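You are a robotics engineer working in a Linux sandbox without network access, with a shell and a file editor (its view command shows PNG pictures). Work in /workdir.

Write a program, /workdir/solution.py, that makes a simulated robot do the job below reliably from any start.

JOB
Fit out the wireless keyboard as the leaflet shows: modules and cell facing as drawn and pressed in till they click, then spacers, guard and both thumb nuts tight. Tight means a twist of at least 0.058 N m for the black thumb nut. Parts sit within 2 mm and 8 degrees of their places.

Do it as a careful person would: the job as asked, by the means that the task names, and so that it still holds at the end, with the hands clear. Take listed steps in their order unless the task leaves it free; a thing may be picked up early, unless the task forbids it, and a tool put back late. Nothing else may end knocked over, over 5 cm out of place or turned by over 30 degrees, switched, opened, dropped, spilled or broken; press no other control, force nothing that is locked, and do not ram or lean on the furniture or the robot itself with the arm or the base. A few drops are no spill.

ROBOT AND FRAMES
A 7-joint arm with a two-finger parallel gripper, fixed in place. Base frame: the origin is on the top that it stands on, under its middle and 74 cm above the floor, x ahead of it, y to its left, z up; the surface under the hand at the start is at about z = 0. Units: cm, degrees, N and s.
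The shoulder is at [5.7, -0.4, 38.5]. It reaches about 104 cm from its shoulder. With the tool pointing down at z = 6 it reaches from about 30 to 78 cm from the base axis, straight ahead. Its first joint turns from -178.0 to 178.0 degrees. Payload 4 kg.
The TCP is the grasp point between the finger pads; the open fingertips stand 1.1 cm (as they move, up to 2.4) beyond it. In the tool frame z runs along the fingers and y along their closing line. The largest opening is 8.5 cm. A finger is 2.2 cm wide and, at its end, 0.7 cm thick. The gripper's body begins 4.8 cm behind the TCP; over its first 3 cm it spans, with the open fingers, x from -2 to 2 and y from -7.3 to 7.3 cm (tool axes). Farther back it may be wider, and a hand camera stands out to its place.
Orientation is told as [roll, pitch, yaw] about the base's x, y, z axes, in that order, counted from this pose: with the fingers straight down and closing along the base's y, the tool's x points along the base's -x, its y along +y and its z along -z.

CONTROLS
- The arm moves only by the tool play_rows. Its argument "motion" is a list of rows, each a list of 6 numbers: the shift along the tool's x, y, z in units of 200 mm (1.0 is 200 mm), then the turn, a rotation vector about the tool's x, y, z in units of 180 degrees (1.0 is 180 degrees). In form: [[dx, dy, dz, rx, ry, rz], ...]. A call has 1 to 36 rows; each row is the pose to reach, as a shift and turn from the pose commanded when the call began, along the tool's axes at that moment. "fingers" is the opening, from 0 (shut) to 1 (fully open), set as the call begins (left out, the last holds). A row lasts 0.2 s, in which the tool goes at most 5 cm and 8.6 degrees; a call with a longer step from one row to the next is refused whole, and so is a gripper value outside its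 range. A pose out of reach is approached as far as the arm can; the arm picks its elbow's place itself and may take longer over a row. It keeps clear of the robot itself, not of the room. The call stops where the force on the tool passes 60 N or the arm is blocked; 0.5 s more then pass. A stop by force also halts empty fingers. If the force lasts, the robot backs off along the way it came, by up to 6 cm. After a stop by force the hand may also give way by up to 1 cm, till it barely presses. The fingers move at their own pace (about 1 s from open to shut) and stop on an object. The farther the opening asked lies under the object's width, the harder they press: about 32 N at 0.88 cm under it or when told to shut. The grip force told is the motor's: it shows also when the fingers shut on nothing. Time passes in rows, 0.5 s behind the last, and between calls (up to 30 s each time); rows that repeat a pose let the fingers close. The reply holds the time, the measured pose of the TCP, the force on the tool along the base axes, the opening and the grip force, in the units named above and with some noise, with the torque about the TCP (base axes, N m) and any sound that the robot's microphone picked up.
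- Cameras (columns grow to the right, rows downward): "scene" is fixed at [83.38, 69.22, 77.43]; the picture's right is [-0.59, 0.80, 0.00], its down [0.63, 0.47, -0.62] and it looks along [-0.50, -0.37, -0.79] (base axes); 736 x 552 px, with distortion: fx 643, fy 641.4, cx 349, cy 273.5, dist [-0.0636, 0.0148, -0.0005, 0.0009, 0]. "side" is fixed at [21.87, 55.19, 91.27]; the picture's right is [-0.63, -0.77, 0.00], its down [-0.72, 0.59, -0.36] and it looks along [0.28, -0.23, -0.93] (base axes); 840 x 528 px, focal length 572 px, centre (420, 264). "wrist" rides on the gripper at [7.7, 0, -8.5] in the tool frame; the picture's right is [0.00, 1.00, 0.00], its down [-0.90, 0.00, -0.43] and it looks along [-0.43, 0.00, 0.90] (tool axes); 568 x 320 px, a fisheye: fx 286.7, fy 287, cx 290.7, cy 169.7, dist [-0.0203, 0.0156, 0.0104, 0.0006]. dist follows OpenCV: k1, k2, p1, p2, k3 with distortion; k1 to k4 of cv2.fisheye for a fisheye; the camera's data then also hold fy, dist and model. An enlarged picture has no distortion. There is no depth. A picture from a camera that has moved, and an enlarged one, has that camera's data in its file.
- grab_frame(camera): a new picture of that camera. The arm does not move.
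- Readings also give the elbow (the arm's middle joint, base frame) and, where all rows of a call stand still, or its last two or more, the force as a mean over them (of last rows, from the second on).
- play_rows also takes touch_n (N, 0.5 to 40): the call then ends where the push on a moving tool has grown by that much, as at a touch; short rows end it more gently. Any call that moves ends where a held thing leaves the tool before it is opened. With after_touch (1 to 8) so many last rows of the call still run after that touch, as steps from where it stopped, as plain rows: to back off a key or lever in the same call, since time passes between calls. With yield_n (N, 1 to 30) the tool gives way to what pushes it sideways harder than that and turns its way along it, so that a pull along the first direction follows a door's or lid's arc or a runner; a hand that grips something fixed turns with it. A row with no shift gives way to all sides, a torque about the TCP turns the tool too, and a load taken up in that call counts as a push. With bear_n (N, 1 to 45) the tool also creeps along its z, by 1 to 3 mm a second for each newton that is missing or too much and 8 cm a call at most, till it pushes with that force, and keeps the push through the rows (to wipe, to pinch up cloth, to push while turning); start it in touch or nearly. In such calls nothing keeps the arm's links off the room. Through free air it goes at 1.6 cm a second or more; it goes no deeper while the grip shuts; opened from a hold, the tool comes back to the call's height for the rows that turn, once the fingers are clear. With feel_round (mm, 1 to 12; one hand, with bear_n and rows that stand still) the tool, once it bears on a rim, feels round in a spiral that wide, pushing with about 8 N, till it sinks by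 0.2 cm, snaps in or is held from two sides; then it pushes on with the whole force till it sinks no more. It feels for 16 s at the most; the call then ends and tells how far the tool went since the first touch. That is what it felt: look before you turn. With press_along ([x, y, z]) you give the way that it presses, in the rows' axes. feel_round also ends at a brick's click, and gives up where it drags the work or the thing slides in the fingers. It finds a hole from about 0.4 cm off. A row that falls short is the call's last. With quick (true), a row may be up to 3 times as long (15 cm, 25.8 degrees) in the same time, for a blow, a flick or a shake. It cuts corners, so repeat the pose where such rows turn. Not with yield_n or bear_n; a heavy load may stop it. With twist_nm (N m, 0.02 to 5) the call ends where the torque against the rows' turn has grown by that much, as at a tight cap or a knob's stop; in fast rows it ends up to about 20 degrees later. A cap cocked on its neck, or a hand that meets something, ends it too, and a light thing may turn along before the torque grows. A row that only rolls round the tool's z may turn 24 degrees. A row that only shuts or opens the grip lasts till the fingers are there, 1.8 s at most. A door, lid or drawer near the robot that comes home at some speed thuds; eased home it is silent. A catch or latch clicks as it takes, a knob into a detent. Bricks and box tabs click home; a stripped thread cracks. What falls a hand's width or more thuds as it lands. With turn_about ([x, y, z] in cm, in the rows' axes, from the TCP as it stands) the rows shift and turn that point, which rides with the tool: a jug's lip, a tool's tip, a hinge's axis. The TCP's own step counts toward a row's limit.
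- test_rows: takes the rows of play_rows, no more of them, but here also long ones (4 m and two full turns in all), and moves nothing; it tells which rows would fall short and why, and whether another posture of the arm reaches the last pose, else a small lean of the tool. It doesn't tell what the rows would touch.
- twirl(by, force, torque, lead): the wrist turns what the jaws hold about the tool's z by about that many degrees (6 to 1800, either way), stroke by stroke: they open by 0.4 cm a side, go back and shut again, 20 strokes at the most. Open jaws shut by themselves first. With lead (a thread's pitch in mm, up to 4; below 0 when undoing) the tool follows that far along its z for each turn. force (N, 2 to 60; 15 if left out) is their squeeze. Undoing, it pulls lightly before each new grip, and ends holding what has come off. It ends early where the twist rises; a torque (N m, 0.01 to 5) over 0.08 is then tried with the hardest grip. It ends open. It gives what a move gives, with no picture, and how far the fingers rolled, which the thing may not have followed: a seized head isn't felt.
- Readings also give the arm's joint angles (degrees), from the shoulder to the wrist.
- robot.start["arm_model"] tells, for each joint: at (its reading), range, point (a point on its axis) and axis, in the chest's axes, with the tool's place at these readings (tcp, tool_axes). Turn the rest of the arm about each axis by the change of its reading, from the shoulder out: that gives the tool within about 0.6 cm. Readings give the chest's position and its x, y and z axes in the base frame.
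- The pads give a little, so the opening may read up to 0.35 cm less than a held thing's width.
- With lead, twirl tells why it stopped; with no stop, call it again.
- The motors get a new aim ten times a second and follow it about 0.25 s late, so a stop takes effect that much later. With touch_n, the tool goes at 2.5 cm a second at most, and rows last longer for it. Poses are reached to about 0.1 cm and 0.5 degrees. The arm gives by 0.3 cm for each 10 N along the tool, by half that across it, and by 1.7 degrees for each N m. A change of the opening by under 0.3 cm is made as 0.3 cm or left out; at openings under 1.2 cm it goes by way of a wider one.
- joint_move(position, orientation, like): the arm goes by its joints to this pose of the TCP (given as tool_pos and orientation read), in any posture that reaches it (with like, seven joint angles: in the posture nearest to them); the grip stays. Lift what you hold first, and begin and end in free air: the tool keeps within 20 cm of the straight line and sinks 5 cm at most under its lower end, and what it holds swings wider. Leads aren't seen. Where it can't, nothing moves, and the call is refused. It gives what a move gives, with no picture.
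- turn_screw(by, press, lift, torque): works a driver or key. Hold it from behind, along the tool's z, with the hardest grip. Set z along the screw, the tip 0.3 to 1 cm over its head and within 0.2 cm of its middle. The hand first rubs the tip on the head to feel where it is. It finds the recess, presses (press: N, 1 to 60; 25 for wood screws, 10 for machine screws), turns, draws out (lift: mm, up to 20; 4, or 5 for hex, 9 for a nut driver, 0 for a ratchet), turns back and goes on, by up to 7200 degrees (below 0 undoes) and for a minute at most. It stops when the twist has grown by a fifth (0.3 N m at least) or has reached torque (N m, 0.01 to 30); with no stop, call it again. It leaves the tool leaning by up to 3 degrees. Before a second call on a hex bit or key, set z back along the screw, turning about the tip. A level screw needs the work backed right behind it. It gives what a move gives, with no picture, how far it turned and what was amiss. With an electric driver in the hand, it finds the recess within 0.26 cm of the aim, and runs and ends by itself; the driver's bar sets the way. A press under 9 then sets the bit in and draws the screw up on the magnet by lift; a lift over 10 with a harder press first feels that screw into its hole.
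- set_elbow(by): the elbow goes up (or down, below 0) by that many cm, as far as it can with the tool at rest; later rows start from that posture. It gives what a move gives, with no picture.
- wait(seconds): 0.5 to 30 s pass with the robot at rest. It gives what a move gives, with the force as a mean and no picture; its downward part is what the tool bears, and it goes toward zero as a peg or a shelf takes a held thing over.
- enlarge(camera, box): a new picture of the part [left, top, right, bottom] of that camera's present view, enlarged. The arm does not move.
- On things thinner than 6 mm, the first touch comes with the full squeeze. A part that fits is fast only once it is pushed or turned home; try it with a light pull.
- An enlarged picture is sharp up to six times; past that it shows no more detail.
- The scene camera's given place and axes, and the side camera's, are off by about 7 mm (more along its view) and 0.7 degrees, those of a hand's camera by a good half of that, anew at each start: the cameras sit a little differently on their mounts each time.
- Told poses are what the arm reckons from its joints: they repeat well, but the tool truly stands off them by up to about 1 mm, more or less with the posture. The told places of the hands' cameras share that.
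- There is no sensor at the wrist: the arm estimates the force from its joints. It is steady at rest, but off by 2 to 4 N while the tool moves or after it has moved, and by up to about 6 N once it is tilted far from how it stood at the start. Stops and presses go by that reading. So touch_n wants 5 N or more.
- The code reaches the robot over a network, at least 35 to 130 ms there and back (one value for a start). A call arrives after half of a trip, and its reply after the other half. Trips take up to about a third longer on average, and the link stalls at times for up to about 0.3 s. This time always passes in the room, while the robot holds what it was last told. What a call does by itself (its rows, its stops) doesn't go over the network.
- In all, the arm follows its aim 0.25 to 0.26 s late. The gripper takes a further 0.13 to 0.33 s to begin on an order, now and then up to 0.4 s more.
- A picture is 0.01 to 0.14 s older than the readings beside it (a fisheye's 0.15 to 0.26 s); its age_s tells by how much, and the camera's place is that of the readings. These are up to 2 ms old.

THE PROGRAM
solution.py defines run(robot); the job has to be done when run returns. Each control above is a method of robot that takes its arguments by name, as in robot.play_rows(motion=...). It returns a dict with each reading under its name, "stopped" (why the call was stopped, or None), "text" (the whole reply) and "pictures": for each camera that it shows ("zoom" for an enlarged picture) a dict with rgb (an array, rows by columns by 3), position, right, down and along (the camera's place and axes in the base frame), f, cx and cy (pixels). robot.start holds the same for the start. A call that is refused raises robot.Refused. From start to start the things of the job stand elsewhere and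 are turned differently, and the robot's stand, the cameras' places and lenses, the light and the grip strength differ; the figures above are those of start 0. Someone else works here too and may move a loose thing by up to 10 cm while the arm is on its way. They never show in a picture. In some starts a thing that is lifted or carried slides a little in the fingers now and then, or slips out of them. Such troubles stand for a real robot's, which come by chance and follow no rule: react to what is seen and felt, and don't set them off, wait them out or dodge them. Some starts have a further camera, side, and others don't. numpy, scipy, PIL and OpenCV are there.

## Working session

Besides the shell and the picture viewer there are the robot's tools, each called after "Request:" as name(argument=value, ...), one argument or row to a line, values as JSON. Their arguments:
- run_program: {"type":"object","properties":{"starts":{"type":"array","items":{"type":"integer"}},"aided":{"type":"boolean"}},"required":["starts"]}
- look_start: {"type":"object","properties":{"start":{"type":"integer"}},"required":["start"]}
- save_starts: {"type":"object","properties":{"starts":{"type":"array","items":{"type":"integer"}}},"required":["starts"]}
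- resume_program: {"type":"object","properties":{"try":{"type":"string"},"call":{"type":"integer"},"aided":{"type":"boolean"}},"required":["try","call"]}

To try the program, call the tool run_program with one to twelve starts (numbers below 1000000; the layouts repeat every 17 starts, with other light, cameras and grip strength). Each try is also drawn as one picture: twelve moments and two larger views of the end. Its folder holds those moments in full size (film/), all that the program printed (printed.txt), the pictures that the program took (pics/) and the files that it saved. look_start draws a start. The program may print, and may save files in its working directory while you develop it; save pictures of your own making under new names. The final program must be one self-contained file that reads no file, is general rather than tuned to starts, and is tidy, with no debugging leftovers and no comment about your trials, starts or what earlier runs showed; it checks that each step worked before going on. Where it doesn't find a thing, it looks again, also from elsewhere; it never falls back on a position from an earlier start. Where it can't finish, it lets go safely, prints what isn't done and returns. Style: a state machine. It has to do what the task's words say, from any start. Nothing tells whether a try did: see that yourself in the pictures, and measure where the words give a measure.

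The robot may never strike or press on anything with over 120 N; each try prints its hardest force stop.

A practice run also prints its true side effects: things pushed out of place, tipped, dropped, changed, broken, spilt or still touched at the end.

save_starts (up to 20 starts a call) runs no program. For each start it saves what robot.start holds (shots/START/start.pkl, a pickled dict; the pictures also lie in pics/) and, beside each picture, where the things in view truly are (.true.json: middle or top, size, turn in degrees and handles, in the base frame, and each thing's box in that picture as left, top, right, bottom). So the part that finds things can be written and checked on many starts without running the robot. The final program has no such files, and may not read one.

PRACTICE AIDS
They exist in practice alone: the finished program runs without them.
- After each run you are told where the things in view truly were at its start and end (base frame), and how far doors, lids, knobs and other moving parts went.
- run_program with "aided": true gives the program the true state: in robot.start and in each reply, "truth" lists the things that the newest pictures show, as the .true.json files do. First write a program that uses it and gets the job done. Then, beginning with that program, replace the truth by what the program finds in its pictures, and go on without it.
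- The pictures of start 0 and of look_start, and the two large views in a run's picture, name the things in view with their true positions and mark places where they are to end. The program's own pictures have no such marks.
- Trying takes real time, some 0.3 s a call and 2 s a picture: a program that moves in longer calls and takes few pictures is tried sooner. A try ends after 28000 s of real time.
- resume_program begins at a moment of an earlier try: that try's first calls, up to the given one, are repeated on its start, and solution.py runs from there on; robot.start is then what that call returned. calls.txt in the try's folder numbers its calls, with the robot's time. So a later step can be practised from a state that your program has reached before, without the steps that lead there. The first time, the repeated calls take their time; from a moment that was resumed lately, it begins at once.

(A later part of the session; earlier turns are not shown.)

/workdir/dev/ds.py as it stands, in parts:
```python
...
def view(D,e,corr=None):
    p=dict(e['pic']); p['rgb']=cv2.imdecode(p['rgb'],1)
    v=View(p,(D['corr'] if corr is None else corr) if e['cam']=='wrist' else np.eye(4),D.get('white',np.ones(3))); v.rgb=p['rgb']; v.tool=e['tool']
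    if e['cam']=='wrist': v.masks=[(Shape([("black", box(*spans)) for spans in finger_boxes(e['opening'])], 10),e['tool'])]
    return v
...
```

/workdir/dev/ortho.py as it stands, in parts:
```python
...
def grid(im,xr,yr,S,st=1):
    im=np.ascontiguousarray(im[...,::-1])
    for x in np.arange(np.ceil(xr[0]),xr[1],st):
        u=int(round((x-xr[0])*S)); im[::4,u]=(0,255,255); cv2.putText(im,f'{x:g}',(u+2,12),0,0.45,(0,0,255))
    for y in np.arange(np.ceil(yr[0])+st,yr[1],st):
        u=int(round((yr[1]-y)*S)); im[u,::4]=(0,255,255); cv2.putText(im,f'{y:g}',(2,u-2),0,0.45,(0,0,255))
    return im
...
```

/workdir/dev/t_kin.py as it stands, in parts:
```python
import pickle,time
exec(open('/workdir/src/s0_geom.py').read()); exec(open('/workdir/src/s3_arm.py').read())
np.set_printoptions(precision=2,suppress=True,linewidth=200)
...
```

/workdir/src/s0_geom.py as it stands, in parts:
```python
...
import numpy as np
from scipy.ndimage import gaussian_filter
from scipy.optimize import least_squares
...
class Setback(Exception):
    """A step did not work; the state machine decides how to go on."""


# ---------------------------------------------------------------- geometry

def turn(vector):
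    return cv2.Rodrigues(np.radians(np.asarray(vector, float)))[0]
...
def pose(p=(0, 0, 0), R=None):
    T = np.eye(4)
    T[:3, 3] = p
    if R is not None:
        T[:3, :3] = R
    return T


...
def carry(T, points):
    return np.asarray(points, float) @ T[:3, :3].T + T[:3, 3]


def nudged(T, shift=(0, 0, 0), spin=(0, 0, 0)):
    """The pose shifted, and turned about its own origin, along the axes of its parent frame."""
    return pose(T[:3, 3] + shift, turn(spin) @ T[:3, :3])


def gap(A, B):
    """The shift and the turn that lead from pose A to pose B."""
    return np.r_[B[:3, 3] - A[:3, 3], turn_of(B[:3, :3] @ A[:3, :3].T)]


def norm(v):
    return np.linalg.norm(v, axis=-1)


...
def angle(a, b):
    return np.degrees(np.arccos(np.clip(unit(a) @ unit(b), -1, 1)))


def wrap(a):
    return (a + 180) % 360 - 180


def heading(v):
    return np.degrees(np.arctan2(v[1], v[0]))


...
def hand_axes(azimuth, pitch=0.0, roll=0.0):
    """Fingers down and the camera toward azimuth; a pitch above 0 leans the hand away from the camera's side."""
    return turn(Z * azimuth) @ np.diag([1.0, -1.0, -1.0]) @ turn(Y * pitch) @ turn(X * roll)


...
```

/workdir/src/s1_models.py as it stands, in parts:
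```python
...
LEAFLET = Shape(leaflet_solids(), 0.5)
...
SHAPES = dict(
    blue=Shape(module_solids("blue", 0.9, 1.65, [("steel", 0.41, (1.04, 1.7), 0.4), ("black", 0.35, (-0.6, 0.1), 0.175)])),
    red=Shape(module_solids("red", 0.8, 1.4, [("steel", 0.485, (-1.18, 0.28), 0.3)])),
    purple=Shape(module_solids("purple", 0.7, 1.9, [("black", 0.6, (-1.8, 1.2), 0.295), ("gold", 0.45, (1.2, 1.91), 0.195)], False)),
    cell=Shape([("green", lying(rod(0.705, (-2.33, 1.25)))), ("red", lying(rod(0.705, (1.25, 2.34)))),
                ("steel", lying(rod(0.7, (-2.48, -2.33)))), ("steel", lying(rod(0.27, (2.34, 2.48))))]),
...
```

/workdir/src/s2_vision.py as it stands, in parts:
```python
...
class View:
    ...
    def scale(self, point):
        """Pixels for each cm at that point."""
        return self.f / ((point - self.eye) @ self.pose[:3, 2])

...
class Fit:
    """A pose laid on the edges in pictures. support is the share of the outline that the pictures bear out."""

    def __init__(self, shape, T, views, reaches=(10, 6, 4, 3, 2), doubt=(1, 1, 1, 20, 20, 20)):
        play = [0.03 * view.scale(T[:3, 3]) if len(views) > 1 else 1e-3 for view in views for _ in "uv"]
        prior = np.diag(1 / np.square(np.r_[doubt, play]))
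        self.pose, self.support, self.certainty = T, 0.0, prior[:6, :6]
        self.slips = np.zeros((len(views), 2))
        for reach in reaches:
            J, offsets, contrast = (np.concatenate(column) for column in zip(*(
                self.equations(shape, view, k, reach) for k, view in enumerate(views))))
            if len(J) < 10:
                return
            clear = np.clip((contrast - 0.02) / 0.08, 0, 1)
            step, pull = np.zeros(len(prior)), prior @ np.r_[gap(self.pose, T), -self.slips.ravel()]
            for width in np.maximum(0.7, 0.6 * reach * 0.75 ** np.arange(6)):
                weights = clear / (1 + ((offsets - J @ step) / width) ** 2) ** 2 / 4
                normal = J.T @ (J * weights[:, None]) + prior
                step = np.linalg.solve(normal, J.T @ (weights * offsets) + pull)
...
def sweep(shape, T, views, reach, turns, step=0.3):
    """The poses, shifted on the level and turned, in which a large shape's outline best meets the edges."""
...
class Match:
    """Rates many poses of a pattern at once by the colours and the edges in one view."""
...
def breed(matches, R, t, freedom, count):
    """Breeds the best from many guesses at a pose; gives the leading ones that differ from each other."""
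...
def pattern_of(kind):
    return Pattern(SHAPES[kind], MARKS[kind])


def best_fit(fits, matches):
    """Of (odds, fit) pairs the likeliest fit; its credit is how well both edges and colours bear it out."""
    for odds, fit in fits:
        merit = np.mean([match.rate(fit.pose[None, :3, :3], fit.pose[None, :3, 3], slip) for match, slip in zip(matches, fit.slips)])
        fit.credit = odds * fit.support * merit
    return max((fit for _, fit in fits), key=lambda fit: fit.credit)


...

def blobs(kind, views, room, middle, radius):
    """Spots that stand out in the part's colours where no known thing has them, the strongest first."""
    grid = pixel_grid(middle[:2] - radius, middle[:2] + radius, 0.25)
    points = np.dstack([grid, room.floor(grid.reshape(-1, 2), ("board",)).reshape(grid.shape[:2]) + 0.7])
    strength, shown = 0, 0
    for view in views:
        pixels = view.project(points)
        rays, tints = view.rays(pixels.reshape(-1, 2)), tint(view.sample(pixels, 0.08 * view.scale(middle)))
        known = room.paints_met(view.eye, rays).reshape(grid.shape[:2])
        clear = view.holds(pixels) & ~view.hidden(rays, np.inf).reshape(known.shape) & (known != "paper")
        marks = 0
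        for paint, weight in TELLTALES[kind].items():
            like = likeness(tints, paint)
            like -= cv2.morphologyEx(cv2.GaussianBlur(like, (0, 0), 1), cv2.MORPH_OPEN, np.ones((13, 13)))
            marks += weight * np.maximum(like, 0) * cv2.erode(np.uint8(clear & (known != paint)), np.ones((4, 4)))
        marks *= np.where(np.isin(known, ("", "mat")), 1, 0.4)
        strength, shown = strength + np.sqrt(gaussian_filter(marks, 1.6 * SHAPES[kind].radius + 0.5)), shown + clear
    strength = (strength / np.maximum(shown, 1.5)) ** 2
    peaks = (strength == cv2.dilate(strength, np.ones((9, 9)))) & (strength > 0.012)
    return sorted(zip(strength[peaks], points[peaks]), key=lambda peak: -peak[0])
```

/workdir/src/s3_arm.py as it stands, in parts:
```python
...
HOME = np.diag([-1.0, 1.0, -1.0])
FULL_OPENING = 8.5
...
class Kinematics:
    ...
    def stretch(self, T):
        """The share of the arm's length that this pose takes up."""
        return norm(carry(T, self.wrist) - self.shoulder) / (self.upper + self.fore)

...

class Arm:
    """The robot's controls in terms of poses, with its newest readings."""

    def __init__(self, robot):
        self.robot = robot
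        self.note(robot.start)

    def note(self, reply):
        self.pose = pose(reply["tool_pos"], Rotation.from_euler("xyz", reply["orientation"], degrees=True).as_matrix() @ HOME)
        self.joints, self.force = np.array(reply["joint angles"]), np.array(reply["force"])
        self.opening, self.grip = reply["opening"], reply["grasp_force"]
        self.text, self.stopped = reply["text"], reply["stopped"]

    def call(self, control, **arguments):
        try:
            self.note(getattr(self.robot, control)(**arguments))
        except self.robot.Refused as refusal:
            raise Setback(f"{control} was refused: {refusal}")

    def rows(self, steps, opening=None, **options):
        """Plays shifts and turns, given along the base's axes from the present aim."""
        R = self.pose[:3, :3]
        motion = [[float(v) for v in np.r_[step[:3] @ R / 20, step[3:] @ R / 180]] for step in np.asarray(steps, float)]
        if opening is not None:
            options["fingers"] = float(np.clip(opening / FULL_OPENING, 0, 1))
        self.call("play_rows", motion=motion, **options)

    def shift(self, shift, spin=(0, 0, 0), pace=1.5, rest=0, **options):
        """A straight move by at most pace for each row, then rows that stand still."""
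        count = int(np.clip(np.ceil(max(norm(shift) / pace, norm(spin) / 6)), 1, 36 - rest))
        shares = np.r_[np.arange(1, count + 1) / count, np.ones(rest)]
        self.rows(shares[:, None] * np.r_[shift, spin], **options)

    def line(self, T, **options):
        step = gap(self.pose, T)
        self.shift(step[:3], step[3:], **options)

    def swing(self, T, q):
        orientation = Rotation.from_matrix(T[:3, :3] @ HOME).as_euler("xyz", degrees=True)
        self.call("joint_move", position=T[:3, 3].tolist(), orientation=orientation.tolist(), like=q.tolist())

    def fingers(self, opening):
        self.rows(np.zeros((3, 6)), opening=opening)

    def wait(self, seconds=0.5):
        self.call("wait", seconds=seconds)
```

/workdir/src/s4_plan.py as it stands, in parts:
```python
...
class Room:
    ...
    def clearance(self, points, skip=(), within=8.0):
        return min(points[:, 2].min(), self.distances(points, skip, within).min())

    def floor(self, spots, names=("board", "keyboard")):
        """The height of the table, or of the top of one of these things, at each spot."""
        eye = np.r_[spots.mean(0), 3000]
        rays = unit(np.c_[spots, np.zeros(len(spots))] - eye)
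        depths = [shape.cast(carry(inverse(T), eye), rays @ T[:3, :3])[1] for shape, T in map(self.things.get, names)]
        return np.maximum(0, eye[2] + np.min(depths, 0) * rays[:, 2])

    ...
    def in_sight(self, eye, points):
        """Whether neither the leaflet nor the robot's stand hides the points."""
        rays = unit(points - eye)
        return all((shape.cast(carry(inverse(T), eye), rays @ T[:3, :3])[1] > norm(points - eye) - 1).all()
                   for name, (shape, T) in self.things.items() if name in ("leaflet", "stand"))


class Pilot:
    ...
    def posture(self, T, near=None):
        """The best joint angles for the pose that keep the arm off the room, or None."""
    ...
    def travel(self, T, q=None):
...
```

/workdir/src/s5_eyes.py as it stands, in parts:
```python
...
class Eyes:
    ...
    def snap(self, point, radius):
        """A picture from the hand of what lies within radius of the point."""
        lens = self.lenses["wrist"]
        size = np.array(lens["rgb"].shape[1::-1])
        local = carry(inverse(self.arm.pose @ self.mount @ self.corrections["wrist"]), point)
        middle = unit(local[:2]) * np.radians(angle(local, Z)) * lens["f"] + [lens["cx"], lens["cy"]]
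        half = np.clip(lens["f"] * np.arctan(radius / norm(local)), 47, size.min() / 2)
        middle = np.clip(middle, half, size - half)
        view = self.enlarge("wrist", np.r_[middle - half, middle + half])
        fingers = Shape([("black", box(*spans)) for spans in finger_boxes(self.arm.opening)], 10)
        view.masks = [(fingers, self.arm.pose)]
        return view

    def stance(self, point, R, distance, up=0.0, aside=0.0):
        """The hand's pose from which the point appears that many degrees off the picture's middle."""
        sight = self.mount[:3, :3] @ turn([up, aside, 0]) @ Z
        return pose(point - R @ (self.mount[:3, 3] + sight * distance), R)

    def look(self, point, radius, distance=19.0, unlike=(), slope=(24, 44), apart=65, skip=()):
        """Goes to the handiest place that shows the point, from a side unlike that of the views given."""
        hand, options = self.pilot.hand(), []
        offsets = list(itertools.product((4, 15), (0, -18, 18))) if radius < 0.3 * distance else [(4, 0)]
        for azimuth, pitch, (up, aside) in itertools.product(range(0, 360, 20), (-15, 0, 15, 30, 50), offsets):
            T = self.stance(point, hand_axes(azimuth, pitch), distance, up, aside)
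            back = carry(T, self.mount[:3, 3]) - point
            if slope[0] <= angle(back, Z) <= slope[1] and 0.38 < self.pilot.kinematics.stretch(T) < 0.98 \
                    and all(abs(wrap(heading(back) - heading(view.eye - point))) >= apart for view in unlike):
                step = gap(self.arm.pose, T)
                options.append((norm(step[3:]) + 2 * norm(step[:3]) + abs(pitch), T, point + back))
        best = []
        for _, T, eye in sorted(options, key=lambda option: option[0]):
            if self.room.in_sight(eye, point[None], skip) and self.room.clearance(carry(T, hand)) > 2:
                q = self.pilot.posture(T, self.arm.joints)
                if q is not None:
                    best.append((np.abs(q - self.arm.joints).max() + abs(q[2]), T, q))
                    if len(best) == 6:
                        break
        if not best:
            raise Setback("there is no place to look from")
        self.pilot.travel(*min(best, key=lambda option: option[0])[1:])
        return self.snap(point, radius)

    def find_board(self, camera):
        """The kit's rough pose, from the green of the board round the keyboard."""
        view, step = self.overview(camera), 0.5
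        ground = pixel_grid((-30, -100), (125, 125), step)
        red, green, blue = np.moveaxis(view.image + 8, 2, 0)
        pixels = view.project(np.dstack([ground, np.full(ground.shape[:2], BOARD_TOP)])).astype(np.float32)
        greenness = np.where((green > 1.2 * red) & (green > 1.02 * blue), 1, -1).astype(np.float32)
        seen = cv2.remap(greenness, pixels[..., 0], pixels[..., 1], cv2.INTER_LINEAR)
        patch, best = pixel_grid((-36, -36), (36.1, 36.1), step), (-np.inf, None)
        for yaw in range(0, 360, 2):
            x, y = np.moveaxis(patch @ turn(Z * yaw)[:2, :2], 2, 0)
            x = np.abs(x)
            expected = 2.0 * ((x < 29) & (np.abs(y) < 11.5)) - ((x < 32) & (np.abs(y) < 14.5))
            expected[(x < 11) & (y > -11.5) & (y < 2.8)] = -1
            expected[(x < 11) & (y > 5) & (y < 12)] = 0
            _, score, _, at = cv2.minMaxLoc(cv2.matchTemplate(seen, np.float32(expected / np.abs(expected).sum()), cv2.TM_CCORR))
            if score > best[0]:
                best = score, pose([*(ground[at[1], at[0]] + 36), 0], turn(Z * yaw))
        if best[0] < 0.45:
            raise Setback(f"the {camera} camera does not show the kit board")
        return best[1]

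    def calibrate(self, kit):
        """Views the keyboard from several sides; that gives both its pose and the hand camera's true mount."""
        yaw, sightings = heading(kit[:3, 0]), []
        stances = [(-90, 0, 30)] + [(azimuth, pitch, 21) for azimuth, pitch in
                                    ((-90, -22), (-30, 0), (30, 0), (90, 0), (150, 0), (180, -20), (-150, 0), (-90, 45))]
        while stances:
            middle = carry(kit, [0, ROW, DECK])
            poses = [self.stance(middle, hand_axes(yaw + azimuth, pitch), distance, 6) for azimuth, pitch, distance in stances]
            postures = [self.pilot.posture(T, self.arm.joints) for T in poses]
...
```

```bash
cd /workdir; cp -r src src_old; python - <<'EOF'
import re
def sub(path, old, new):
    s=open(path).read(); assert s.count(old)==1,(path,old,s.count(old)); open(path,'w').write(s.replace(old,new))

# ---- vision
p='src/s2_vision.py'
sub(p,'''    """A pose laid on the edges in pictures. support is the share of the outline that the pictures bear out."""

    def __init__(self, shape, T, views, reaches=(10, 6, 4, 3, 2), doubt=(1, 1, 1, 20, 20, 20)):
        play = [0.03 * view.scale(T[:3, 3]) if len(views) > 1 else 1e-3 for view in views for _ in "uv"]
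        prior = np.diag(1 / np.square(np.r_[doubt, play]))
''','''    """A pose laid on the edges in pictures. support is the share of the outline that the pictures bear out.

    doubt tells how far the pose may be from T: three shifts along the axes given, and three turns about them.
    """

    def __init__(self, shape, T, views, reaches, doubt=(1, 1, 1, 20, 20, 20), axes=np.eye(3)):
        play = [0.03 * view.scale(T[:3, 3]) if len(views) > 1 else 1e-3 for view in views for _ in "uv"]
        frame = block_diag(axes, axes, np.eye(len(play)))
        prior = frame / np.square(np.r_[doubt, play]) @ frame.T
''')
sub(p,'''def blobs(kind,''','''def follow(kind, view, T, hand):
    """The fit of a held part that should be at T, but may have slid or swung between the pads."""
    shape, dice, count, axes = SHAPES[kind], np.random.default_rng(0), 2000, hand[:3, :3]
    if kind == "guard":
        guesses = [nudged(T, axes @ [x, 0, 0], axes @ [0, tilt, 0]) for x in (0, -0.6, 0.6) for tilt in (0, -4, 4, -9, 9)]
        fits = [Fit(shape, guess, [view], (6, 4, 3, 2), (0.3, 0.01, 0.03, 0.1, 1.5, 0.2), axes) for guess in guesses]
        return max(fits, key=lambda fit: fit.support * (1.1 if fit is fits[0] else 1))
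    matches = [Match(pattern_of(kind), view, T[:3, 3], shape.radius + 1)]
    freedom = np.diag([1, 0, 1, 0, 1, 0]) @ block_diag(axes, axes).T
    steps = 0.35 * dice.normal(size=(count, 6)) @ freedom
    others = breed(matches, Rotation.from_rotvec(steps[:, 3:]).as_matrix() @ T[:3, :3], T[:3, 3] + steps[:, :3], freedom, 3)
    return best_fit([(1.0 if guess is T else 0.85, Fit(shape, guess, [view], (14, 10, 6, 4, 3, 2), (0.15, 0.1, 0.06, 1, 2, 2), axes))
                     for guess in [T] + others], matches)


def blobs(kind,''')
sub(p,'room.floor(grid.reshape(-1, 2), ("board",)).reshape','room.floor(grid.reshape(-1, 2), ("board", "keyboard")).reshape')
sub('src/s0_geom.py','from scipy.ndimage','from scipy.linalg import block_diag\nfrom scipy.ndimage')

# ---- arm
p='src/s3_arm.py'
s=open(p).read(); s=s[:s.index('class Arm:')]+'''class Arm:
    """The robot's controls in terms of poses, with its newest readings."""

    def __init__(self, robot):
        self.robot, self.clicks, self.still = robot, 0, True
        self.note(robot.start)

    def note(self, reply):
        self.reply = reply
        self.pose = pose(reply["tool_pos"], Rotation.from_euler("xyz", reply["orientation"], degrees=True).as_matrix() @ HOME)
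        self.joints, self.opening, self.stopped = np.array(reply["joint angles"]), reply["opening"], reply["stopped"]
        self.clicks += any(line.startswith("heard") and ("snap" in line or "click" in line) for line in reply["text"].split("\\n"))

    def call(self, control, **arguments):
        try:
            self.note(getattr(self.robot, control)(**arguments))
        except self.robot.Refused as refusal:
            raise Refusal(f"{control} was refused: {refusal}")
        self.still = control == "wait"
        if "heard" in self.reply["text"]: print("   ", [l for l in self.reply["text"].split("\\n") if "heard" in l])  #dbg

    def rows(self, steps, **options):
        """Plays shifts and turns, given along the base's axes from the present aim."""
        R = self.pose[:3, :3]
        motion = [[float(v) for v in np.r_[step[:3] @ R / 20, step[3:] @ R / 180]] for step in np.asarray(steps, float)]
        self.call("play_rows", motion=motion, **options)

    def line(self, T, pace, **options):
        """A straight move by at most pace for each row, and a row that stands still."""
        step = gap(self.pose, T)
        count = int(np.clip(np.ceil(max(norm(step[:3]) / pace, norm(step[3:]) / 5)), 1, 35))
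        self.rows(np.r_[np.arange(1, count + 1) / count, 1][:, None] * step, **options)

    def glide(self, T, pace=1.0):
        self.line(T, pace)
        if self.stopped:
            raise Setback(self.stopped)

    def settle(self, T):
        """Small moves that take up what is left between the hand and the pose."""
        for _ in range(3):
            step = gap(self.pose, T)
            if norm(step[:3]) > 0.06 or norm(step[3:]) > 0.6:
                self.glide(T, 0.3)

    def feel(self, rise, pace, force=6.5):
        """Moves down, or up, and tells whether something was met on the way."""
        self.line(nudged(self.pose, Z * rise), pace, touch_n=force)
        return bool(self.stopped)

    def bear(self, force, **options):
        self.rows(np.zeros((4, 6)), bear_n=force, **options)

    def swing(self, T, q):
        """Goes to the pose by the joints; tells whether the robot took the order."""
        orientation = Rotation.from_matrix(T[:3, :3] @ HOME).as_euler("xyz", degrees=True)
        try:
            self.call("joint_move", position=T[:3, 3].tolist(), orientation=orientation.tolist(), like=q.tolist())
        except Refusal:
            return False
        if self.stopped or norm(gap(self.pose, T)[:3]) > 1:
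            raise Setback(self.stopped or "the hand did not arrive")
        return True

    def fingers(self, opening):
        self.rows(np.zeros((3, 6)), fingers=float(np.clip(opening / FULL_OPENING, 0, 1)))

    def rest(self):
        if not self.still:
            self.call("wait", seconds=0.5)
'''
open(p,'w').write(s)
sub('src/s0_geom.py','''    """A step did not work; the state machine decides how to go on."""
''','''    """A step did not work; the state machine decides how to go on."""


class Refusal(Setback):
    """The robot would not take an order, and nothing moved."""
''')

# ---- eyes
p='src/s5_eyes.py'
sub(p,'''        lens = self.lenses["wrist"]
''','''        self.arm.rest()
        lens = self.lenses["wrist"]
''')
s=open(p).read(); a=s.index('    def look(self'); b=s.index('    def find_board')
s=s[:a]+'''    def vantage(self, point, radius, distance, slope, unlike, apart):
        """The handiest pose, with its posture, that shows the point from a side unlike that of the views given."""
        hand, options, best = self.pilot.hand(), [], []
        offsets = list(itertools.product((4, 15), (0, -18, 18))) if radius < 0.3 * distance else [(4, 0)]
        for azimuth, pitch, (up, aside) in itertools.product(range(0, 360, 20), (-15, 0, 15, 30, 50), offsets):
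            T = self.stance(point, hand_axes(azimuth, pitch), distance, up, aside)
            back = carry(T, self.mount[:3, 3]) - point
            if slope[0] <= angle(back, Z) <= slope[1] and 0.38 < self.pilot.kinematics.stretch(T) < 0.98 \\
                    and all(abs(wrap(heading(back) - heading(view.eye - point))) >= apart for view in unlike):
                step = gap(self.arm.pose, T)
                options.append((norm(step[3:]) + 2 * norm(step[:3]) + abs(pitch), T, point + back))
        for _, T, eye in sorted(options, key=lambda option: option[0]):
            if len(best) < 6 and self.room.in_sight(eye, point[None]) and self.room.clearance(carry(T, hand)) > 2:
                q = self.pilot.posture(T, self.arm.joints)
                if q is not None:
                    best.append((np.abs(q - self.arm.joints).max() + abs(q[2]), T, q))
        return min(best, key=lambda option: option[0])[1:] if best else None

    def look(self, point, radius, distance=19.0):
        """Pictures of what lies round the point from two sides, as far as the arm can get there."""
        views = []
        for slope, apart, farther in [((26, 46), 65, 1), ((26, 46), 65, 1), ((15, 55), 35, 1), ((10, 60), 25, 1.4)]:
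            place = len(views) < 2 and self.vantage(point, radius, distance * farther, slope, views, apart)
            if place:
                self.pilot.travel(*place)
                views.append(self.snap(point, radius))
        return views

'''+s[b:]
s=s.replace('''    def calibrate(self, kit):''','''    def find_leaflet(self, kit):
        T = self.stance(carry(kit, [0, 19, 5]), hand_axes(heading(kit[:3, 0]) - 90, -22), 45)
        self.pilot.travel(T)
        views = [self.snap(carry(kit, [0, 19, 5]), 40)]
        fit = max((Fit(LEAFLET, guess, views, (6, 4, 3, 2), (1, 1, 0.02, 0.02, 0.02, 2))
                   for guess in sweep(LEAFLET, kit @ pose([0, 17, 0]), views, (15, 6), range(-15, 16))), key=lambda fit: fit.support)
        if fit.support < 0.5:
            raise Setback("the leaflet was not made out")
        return fit.pose

    def calibrate(self, kit):''')
open(p,'w').write(s)
EOF
grep -n "sweep(LEAFLET" -B6 -A6 dev/t*.py | head -60; grep -n "sweep(SHAPES\|sweep(G" -B3 -A4 dev/t*.py | head -40; cat dev/collect.py | head -60
```

```text
dev/t12.py-23-        best.append((total.max(),nudged(A,shifts[total.argmax()])))
dev/t12.py-24-    return sorted(best,key=lambda b:-b[0])
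dev/t12.py-25-ims=[]
dev/t12.py-26-for st in range(17):
dev/t12.py-27-    D=load(st); kit=D['kit']; t=[t for t in D['truth'] if t['name']=='leaflet'][0]; L=pose([*t['centre'][:2],0],turn(Z*t['yaw']))@pose([0,-9.65,0])
dev/t12.py-28-    V=views(D,'leaflet')[:1]; t0=time.time()
dev/t12.py:29:    B=sweep(LEAFLET,kit@pose([0,17,0]),V,(15,6),np.arange(-15,15.1,1))
dev/t12.py-30-    f=max((Fit(LEAFLET,T,V,(6,4,3,2),(1,1,.02,.02,.02,2)) for _,T in B[:3]),key=lambda f:f.support)
dev/t12.py-31-    print(st,round(B[0][0],2),round(f.support,2),gap(np.eye(4),inverse(L)@f.pose),round(time.time()-t0,1),end=' | ')
dev/t12.py-32-    if st<4: ims.append(overlay(LEAFLET,f.pose,V[0]))
dev/t12.py-33-    V=views(D,f'guard'); t0=time.time(); G=kit@pose([0,8.5,1.85])
dev/t12.py-34-    B=sweep(SHAPES['guard'],G,V,(11,11),np.arange(-4,5,2))
dev/t12.py-35-    f=max((Fit(SHAPES['guard'],T,V,(8,6,4,3,2),(1,1,.5,3,3,2)) for _,T in B[:3]),key=lambda f:f.support)
dev/t12.py-31-    print(st,round(B[0][0],2),round(f.support,2),gap(np.eye(4),inverse(L)@f.pose),round(time.time()-t0,1),end=' | ')
dev/t12.py-32-    if st<4: ims.append(overlay(LEAFLET,f.pose,V[0]))
dev/t12.py-33-    V=views(D,f'guard'); t0=time.time(); G=kit@pose([0,8.5,1.85])
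dev/t12.py:34:    B=sweep(SHAPES['guard'],G,V,(11,11),np.arange(-4,5,2))
dev/t12.py-35-    f=max((Fit(SHAPES['guard'],T,V,(8,6,4,3,2),(1,1,.5,3,3,2)) for _,T in B[:3]),key=lambda f:f.support)
dev/t12.py-36-    print(round(B[0][0],2),round(f.support,2),gap(np.eye(4),inverse(G)@f.pose),round(time.time()-t0,1))
dev/t12.py-37-    if st<2: ims.append(overlay(SHAPES['guard'],f.pose,V[0]))
dev/t12.py-38-mont(ims,'/workdir/v/a.png',3)
import pickle,time
np.set_printoptions(precision=3,suppress=True,linewidth=200)
def run(robot):
    arm=Arm(robot); kin=Kinematics(robot.start); room=Room(); pilot=Pilot(arm,kin,room); eyes=Eyes(robot,arm,pilot,room)
    log=[]; tag=['']; truth={}
    for t in robot.start['truth']: truth[t['name']+str(t['centre'])]=t
    orig=robot.enlarge
    class Wrap:
        Refused=robot.Refused
        def enlarge(s,**kw):
            r=orig(**kw); p=dict(r['pictures']['zoom']); p['rgb']=cv2.imencode('.png',p['rgb'])[1]
            log.append(dict(tag=tag[0],cam=kw['camera'],pic=p,tool=arm.pose.copy(),opening=arm.opening,q=arm.joints,truth=r['truth']))
            for t in r['truth']:
                if not any(o['name']==t['name'] and norm(np.array(o['centre'])-t['centre'])<0.5 for o in truth.values()): truth[t['name']+str(t['centre'])]=t; print('NEW',t['name'],t['centre'])
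            return r
    eyes.robot=Wrap()
    tag[0]='scene'; kit=eyes.find_board('scene')
    def furnish(kit): room.things.update(fixtures=(FIXTURES,kit),keyboard=(KEYBOARD,kit),leaflet=(LEAFLET_ZONE,kit))
    furnish(kit)
    arm.shift(Z*(37-arm.pose[2,3]),pace=3)
    yaw=heading(kit[:3,0])
    T=pose(carry(kit,[0,-4,36]),hand_axes(yaw-90)); pilot.hub=pilot.posture(nudged(T,Z*-8)); pilot.travel(T)
    tag[0]='calib'; kit=eyes.calibrate(kit); furnish(kit); print('kit',kit[:3,3],heading(kit[:3,0]))
    tag[0]='scene2'; eyes.overview('scene')
    tag[0]='fingers'; pilot.travel(pose(carry(kit,[0,-16,12]),hand_axes(yaw-90))); arm.fingers(2.0); eyes.snap(carry(arm.pose,[0,0,1.0]),2.6); arm.fingers(8.5)
    tag[0]='leaflet'; pilot.travel(eyes.stance(carry(kit,[0,19,5]),hand_axes(yaw-90,-22),45,0)); eyes.snap(carry(kit,[0,19,5]),40); eyes.snap(carry(kit,[8,19,5]),9)
    V=[]
    tag[0]='guard'
    for k in range(2): V.append(eyes.look(carry(kit,[0,8.5,2]),12,26,V,apart=40))
    for side,names in ((-1,('blue','red','purple','green cell')),(1,('brass','black'))):
        V=[]; tag[0]=f'survey{side}'
        for k in range(2):
            try: V.append(eyes.look(carry(kit,[side*22,0,1]),19,38,V,slope=(10,35),apart=50))
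            except Setback as e: print('FAIL survey',side,e)
        for t in list(truth.values()):
            if t['name'].startswith(names):
                V=[]; tag[0]=t
                for k in range(3):
                    t0=time.time()
                    try: V.append(eyes.look(np.array(t['centre']),3.4,19,V,skip=('leaflet',)))
                    except Setback as e: print('FAIL',t['name'],k,e)
    pickle.dump(dict(log=log,kit=kit,corr=eyes.corrections['wrist'],truth=list(truth.values()),mount=eyes.mount),open('data.pkl','wb'))
```

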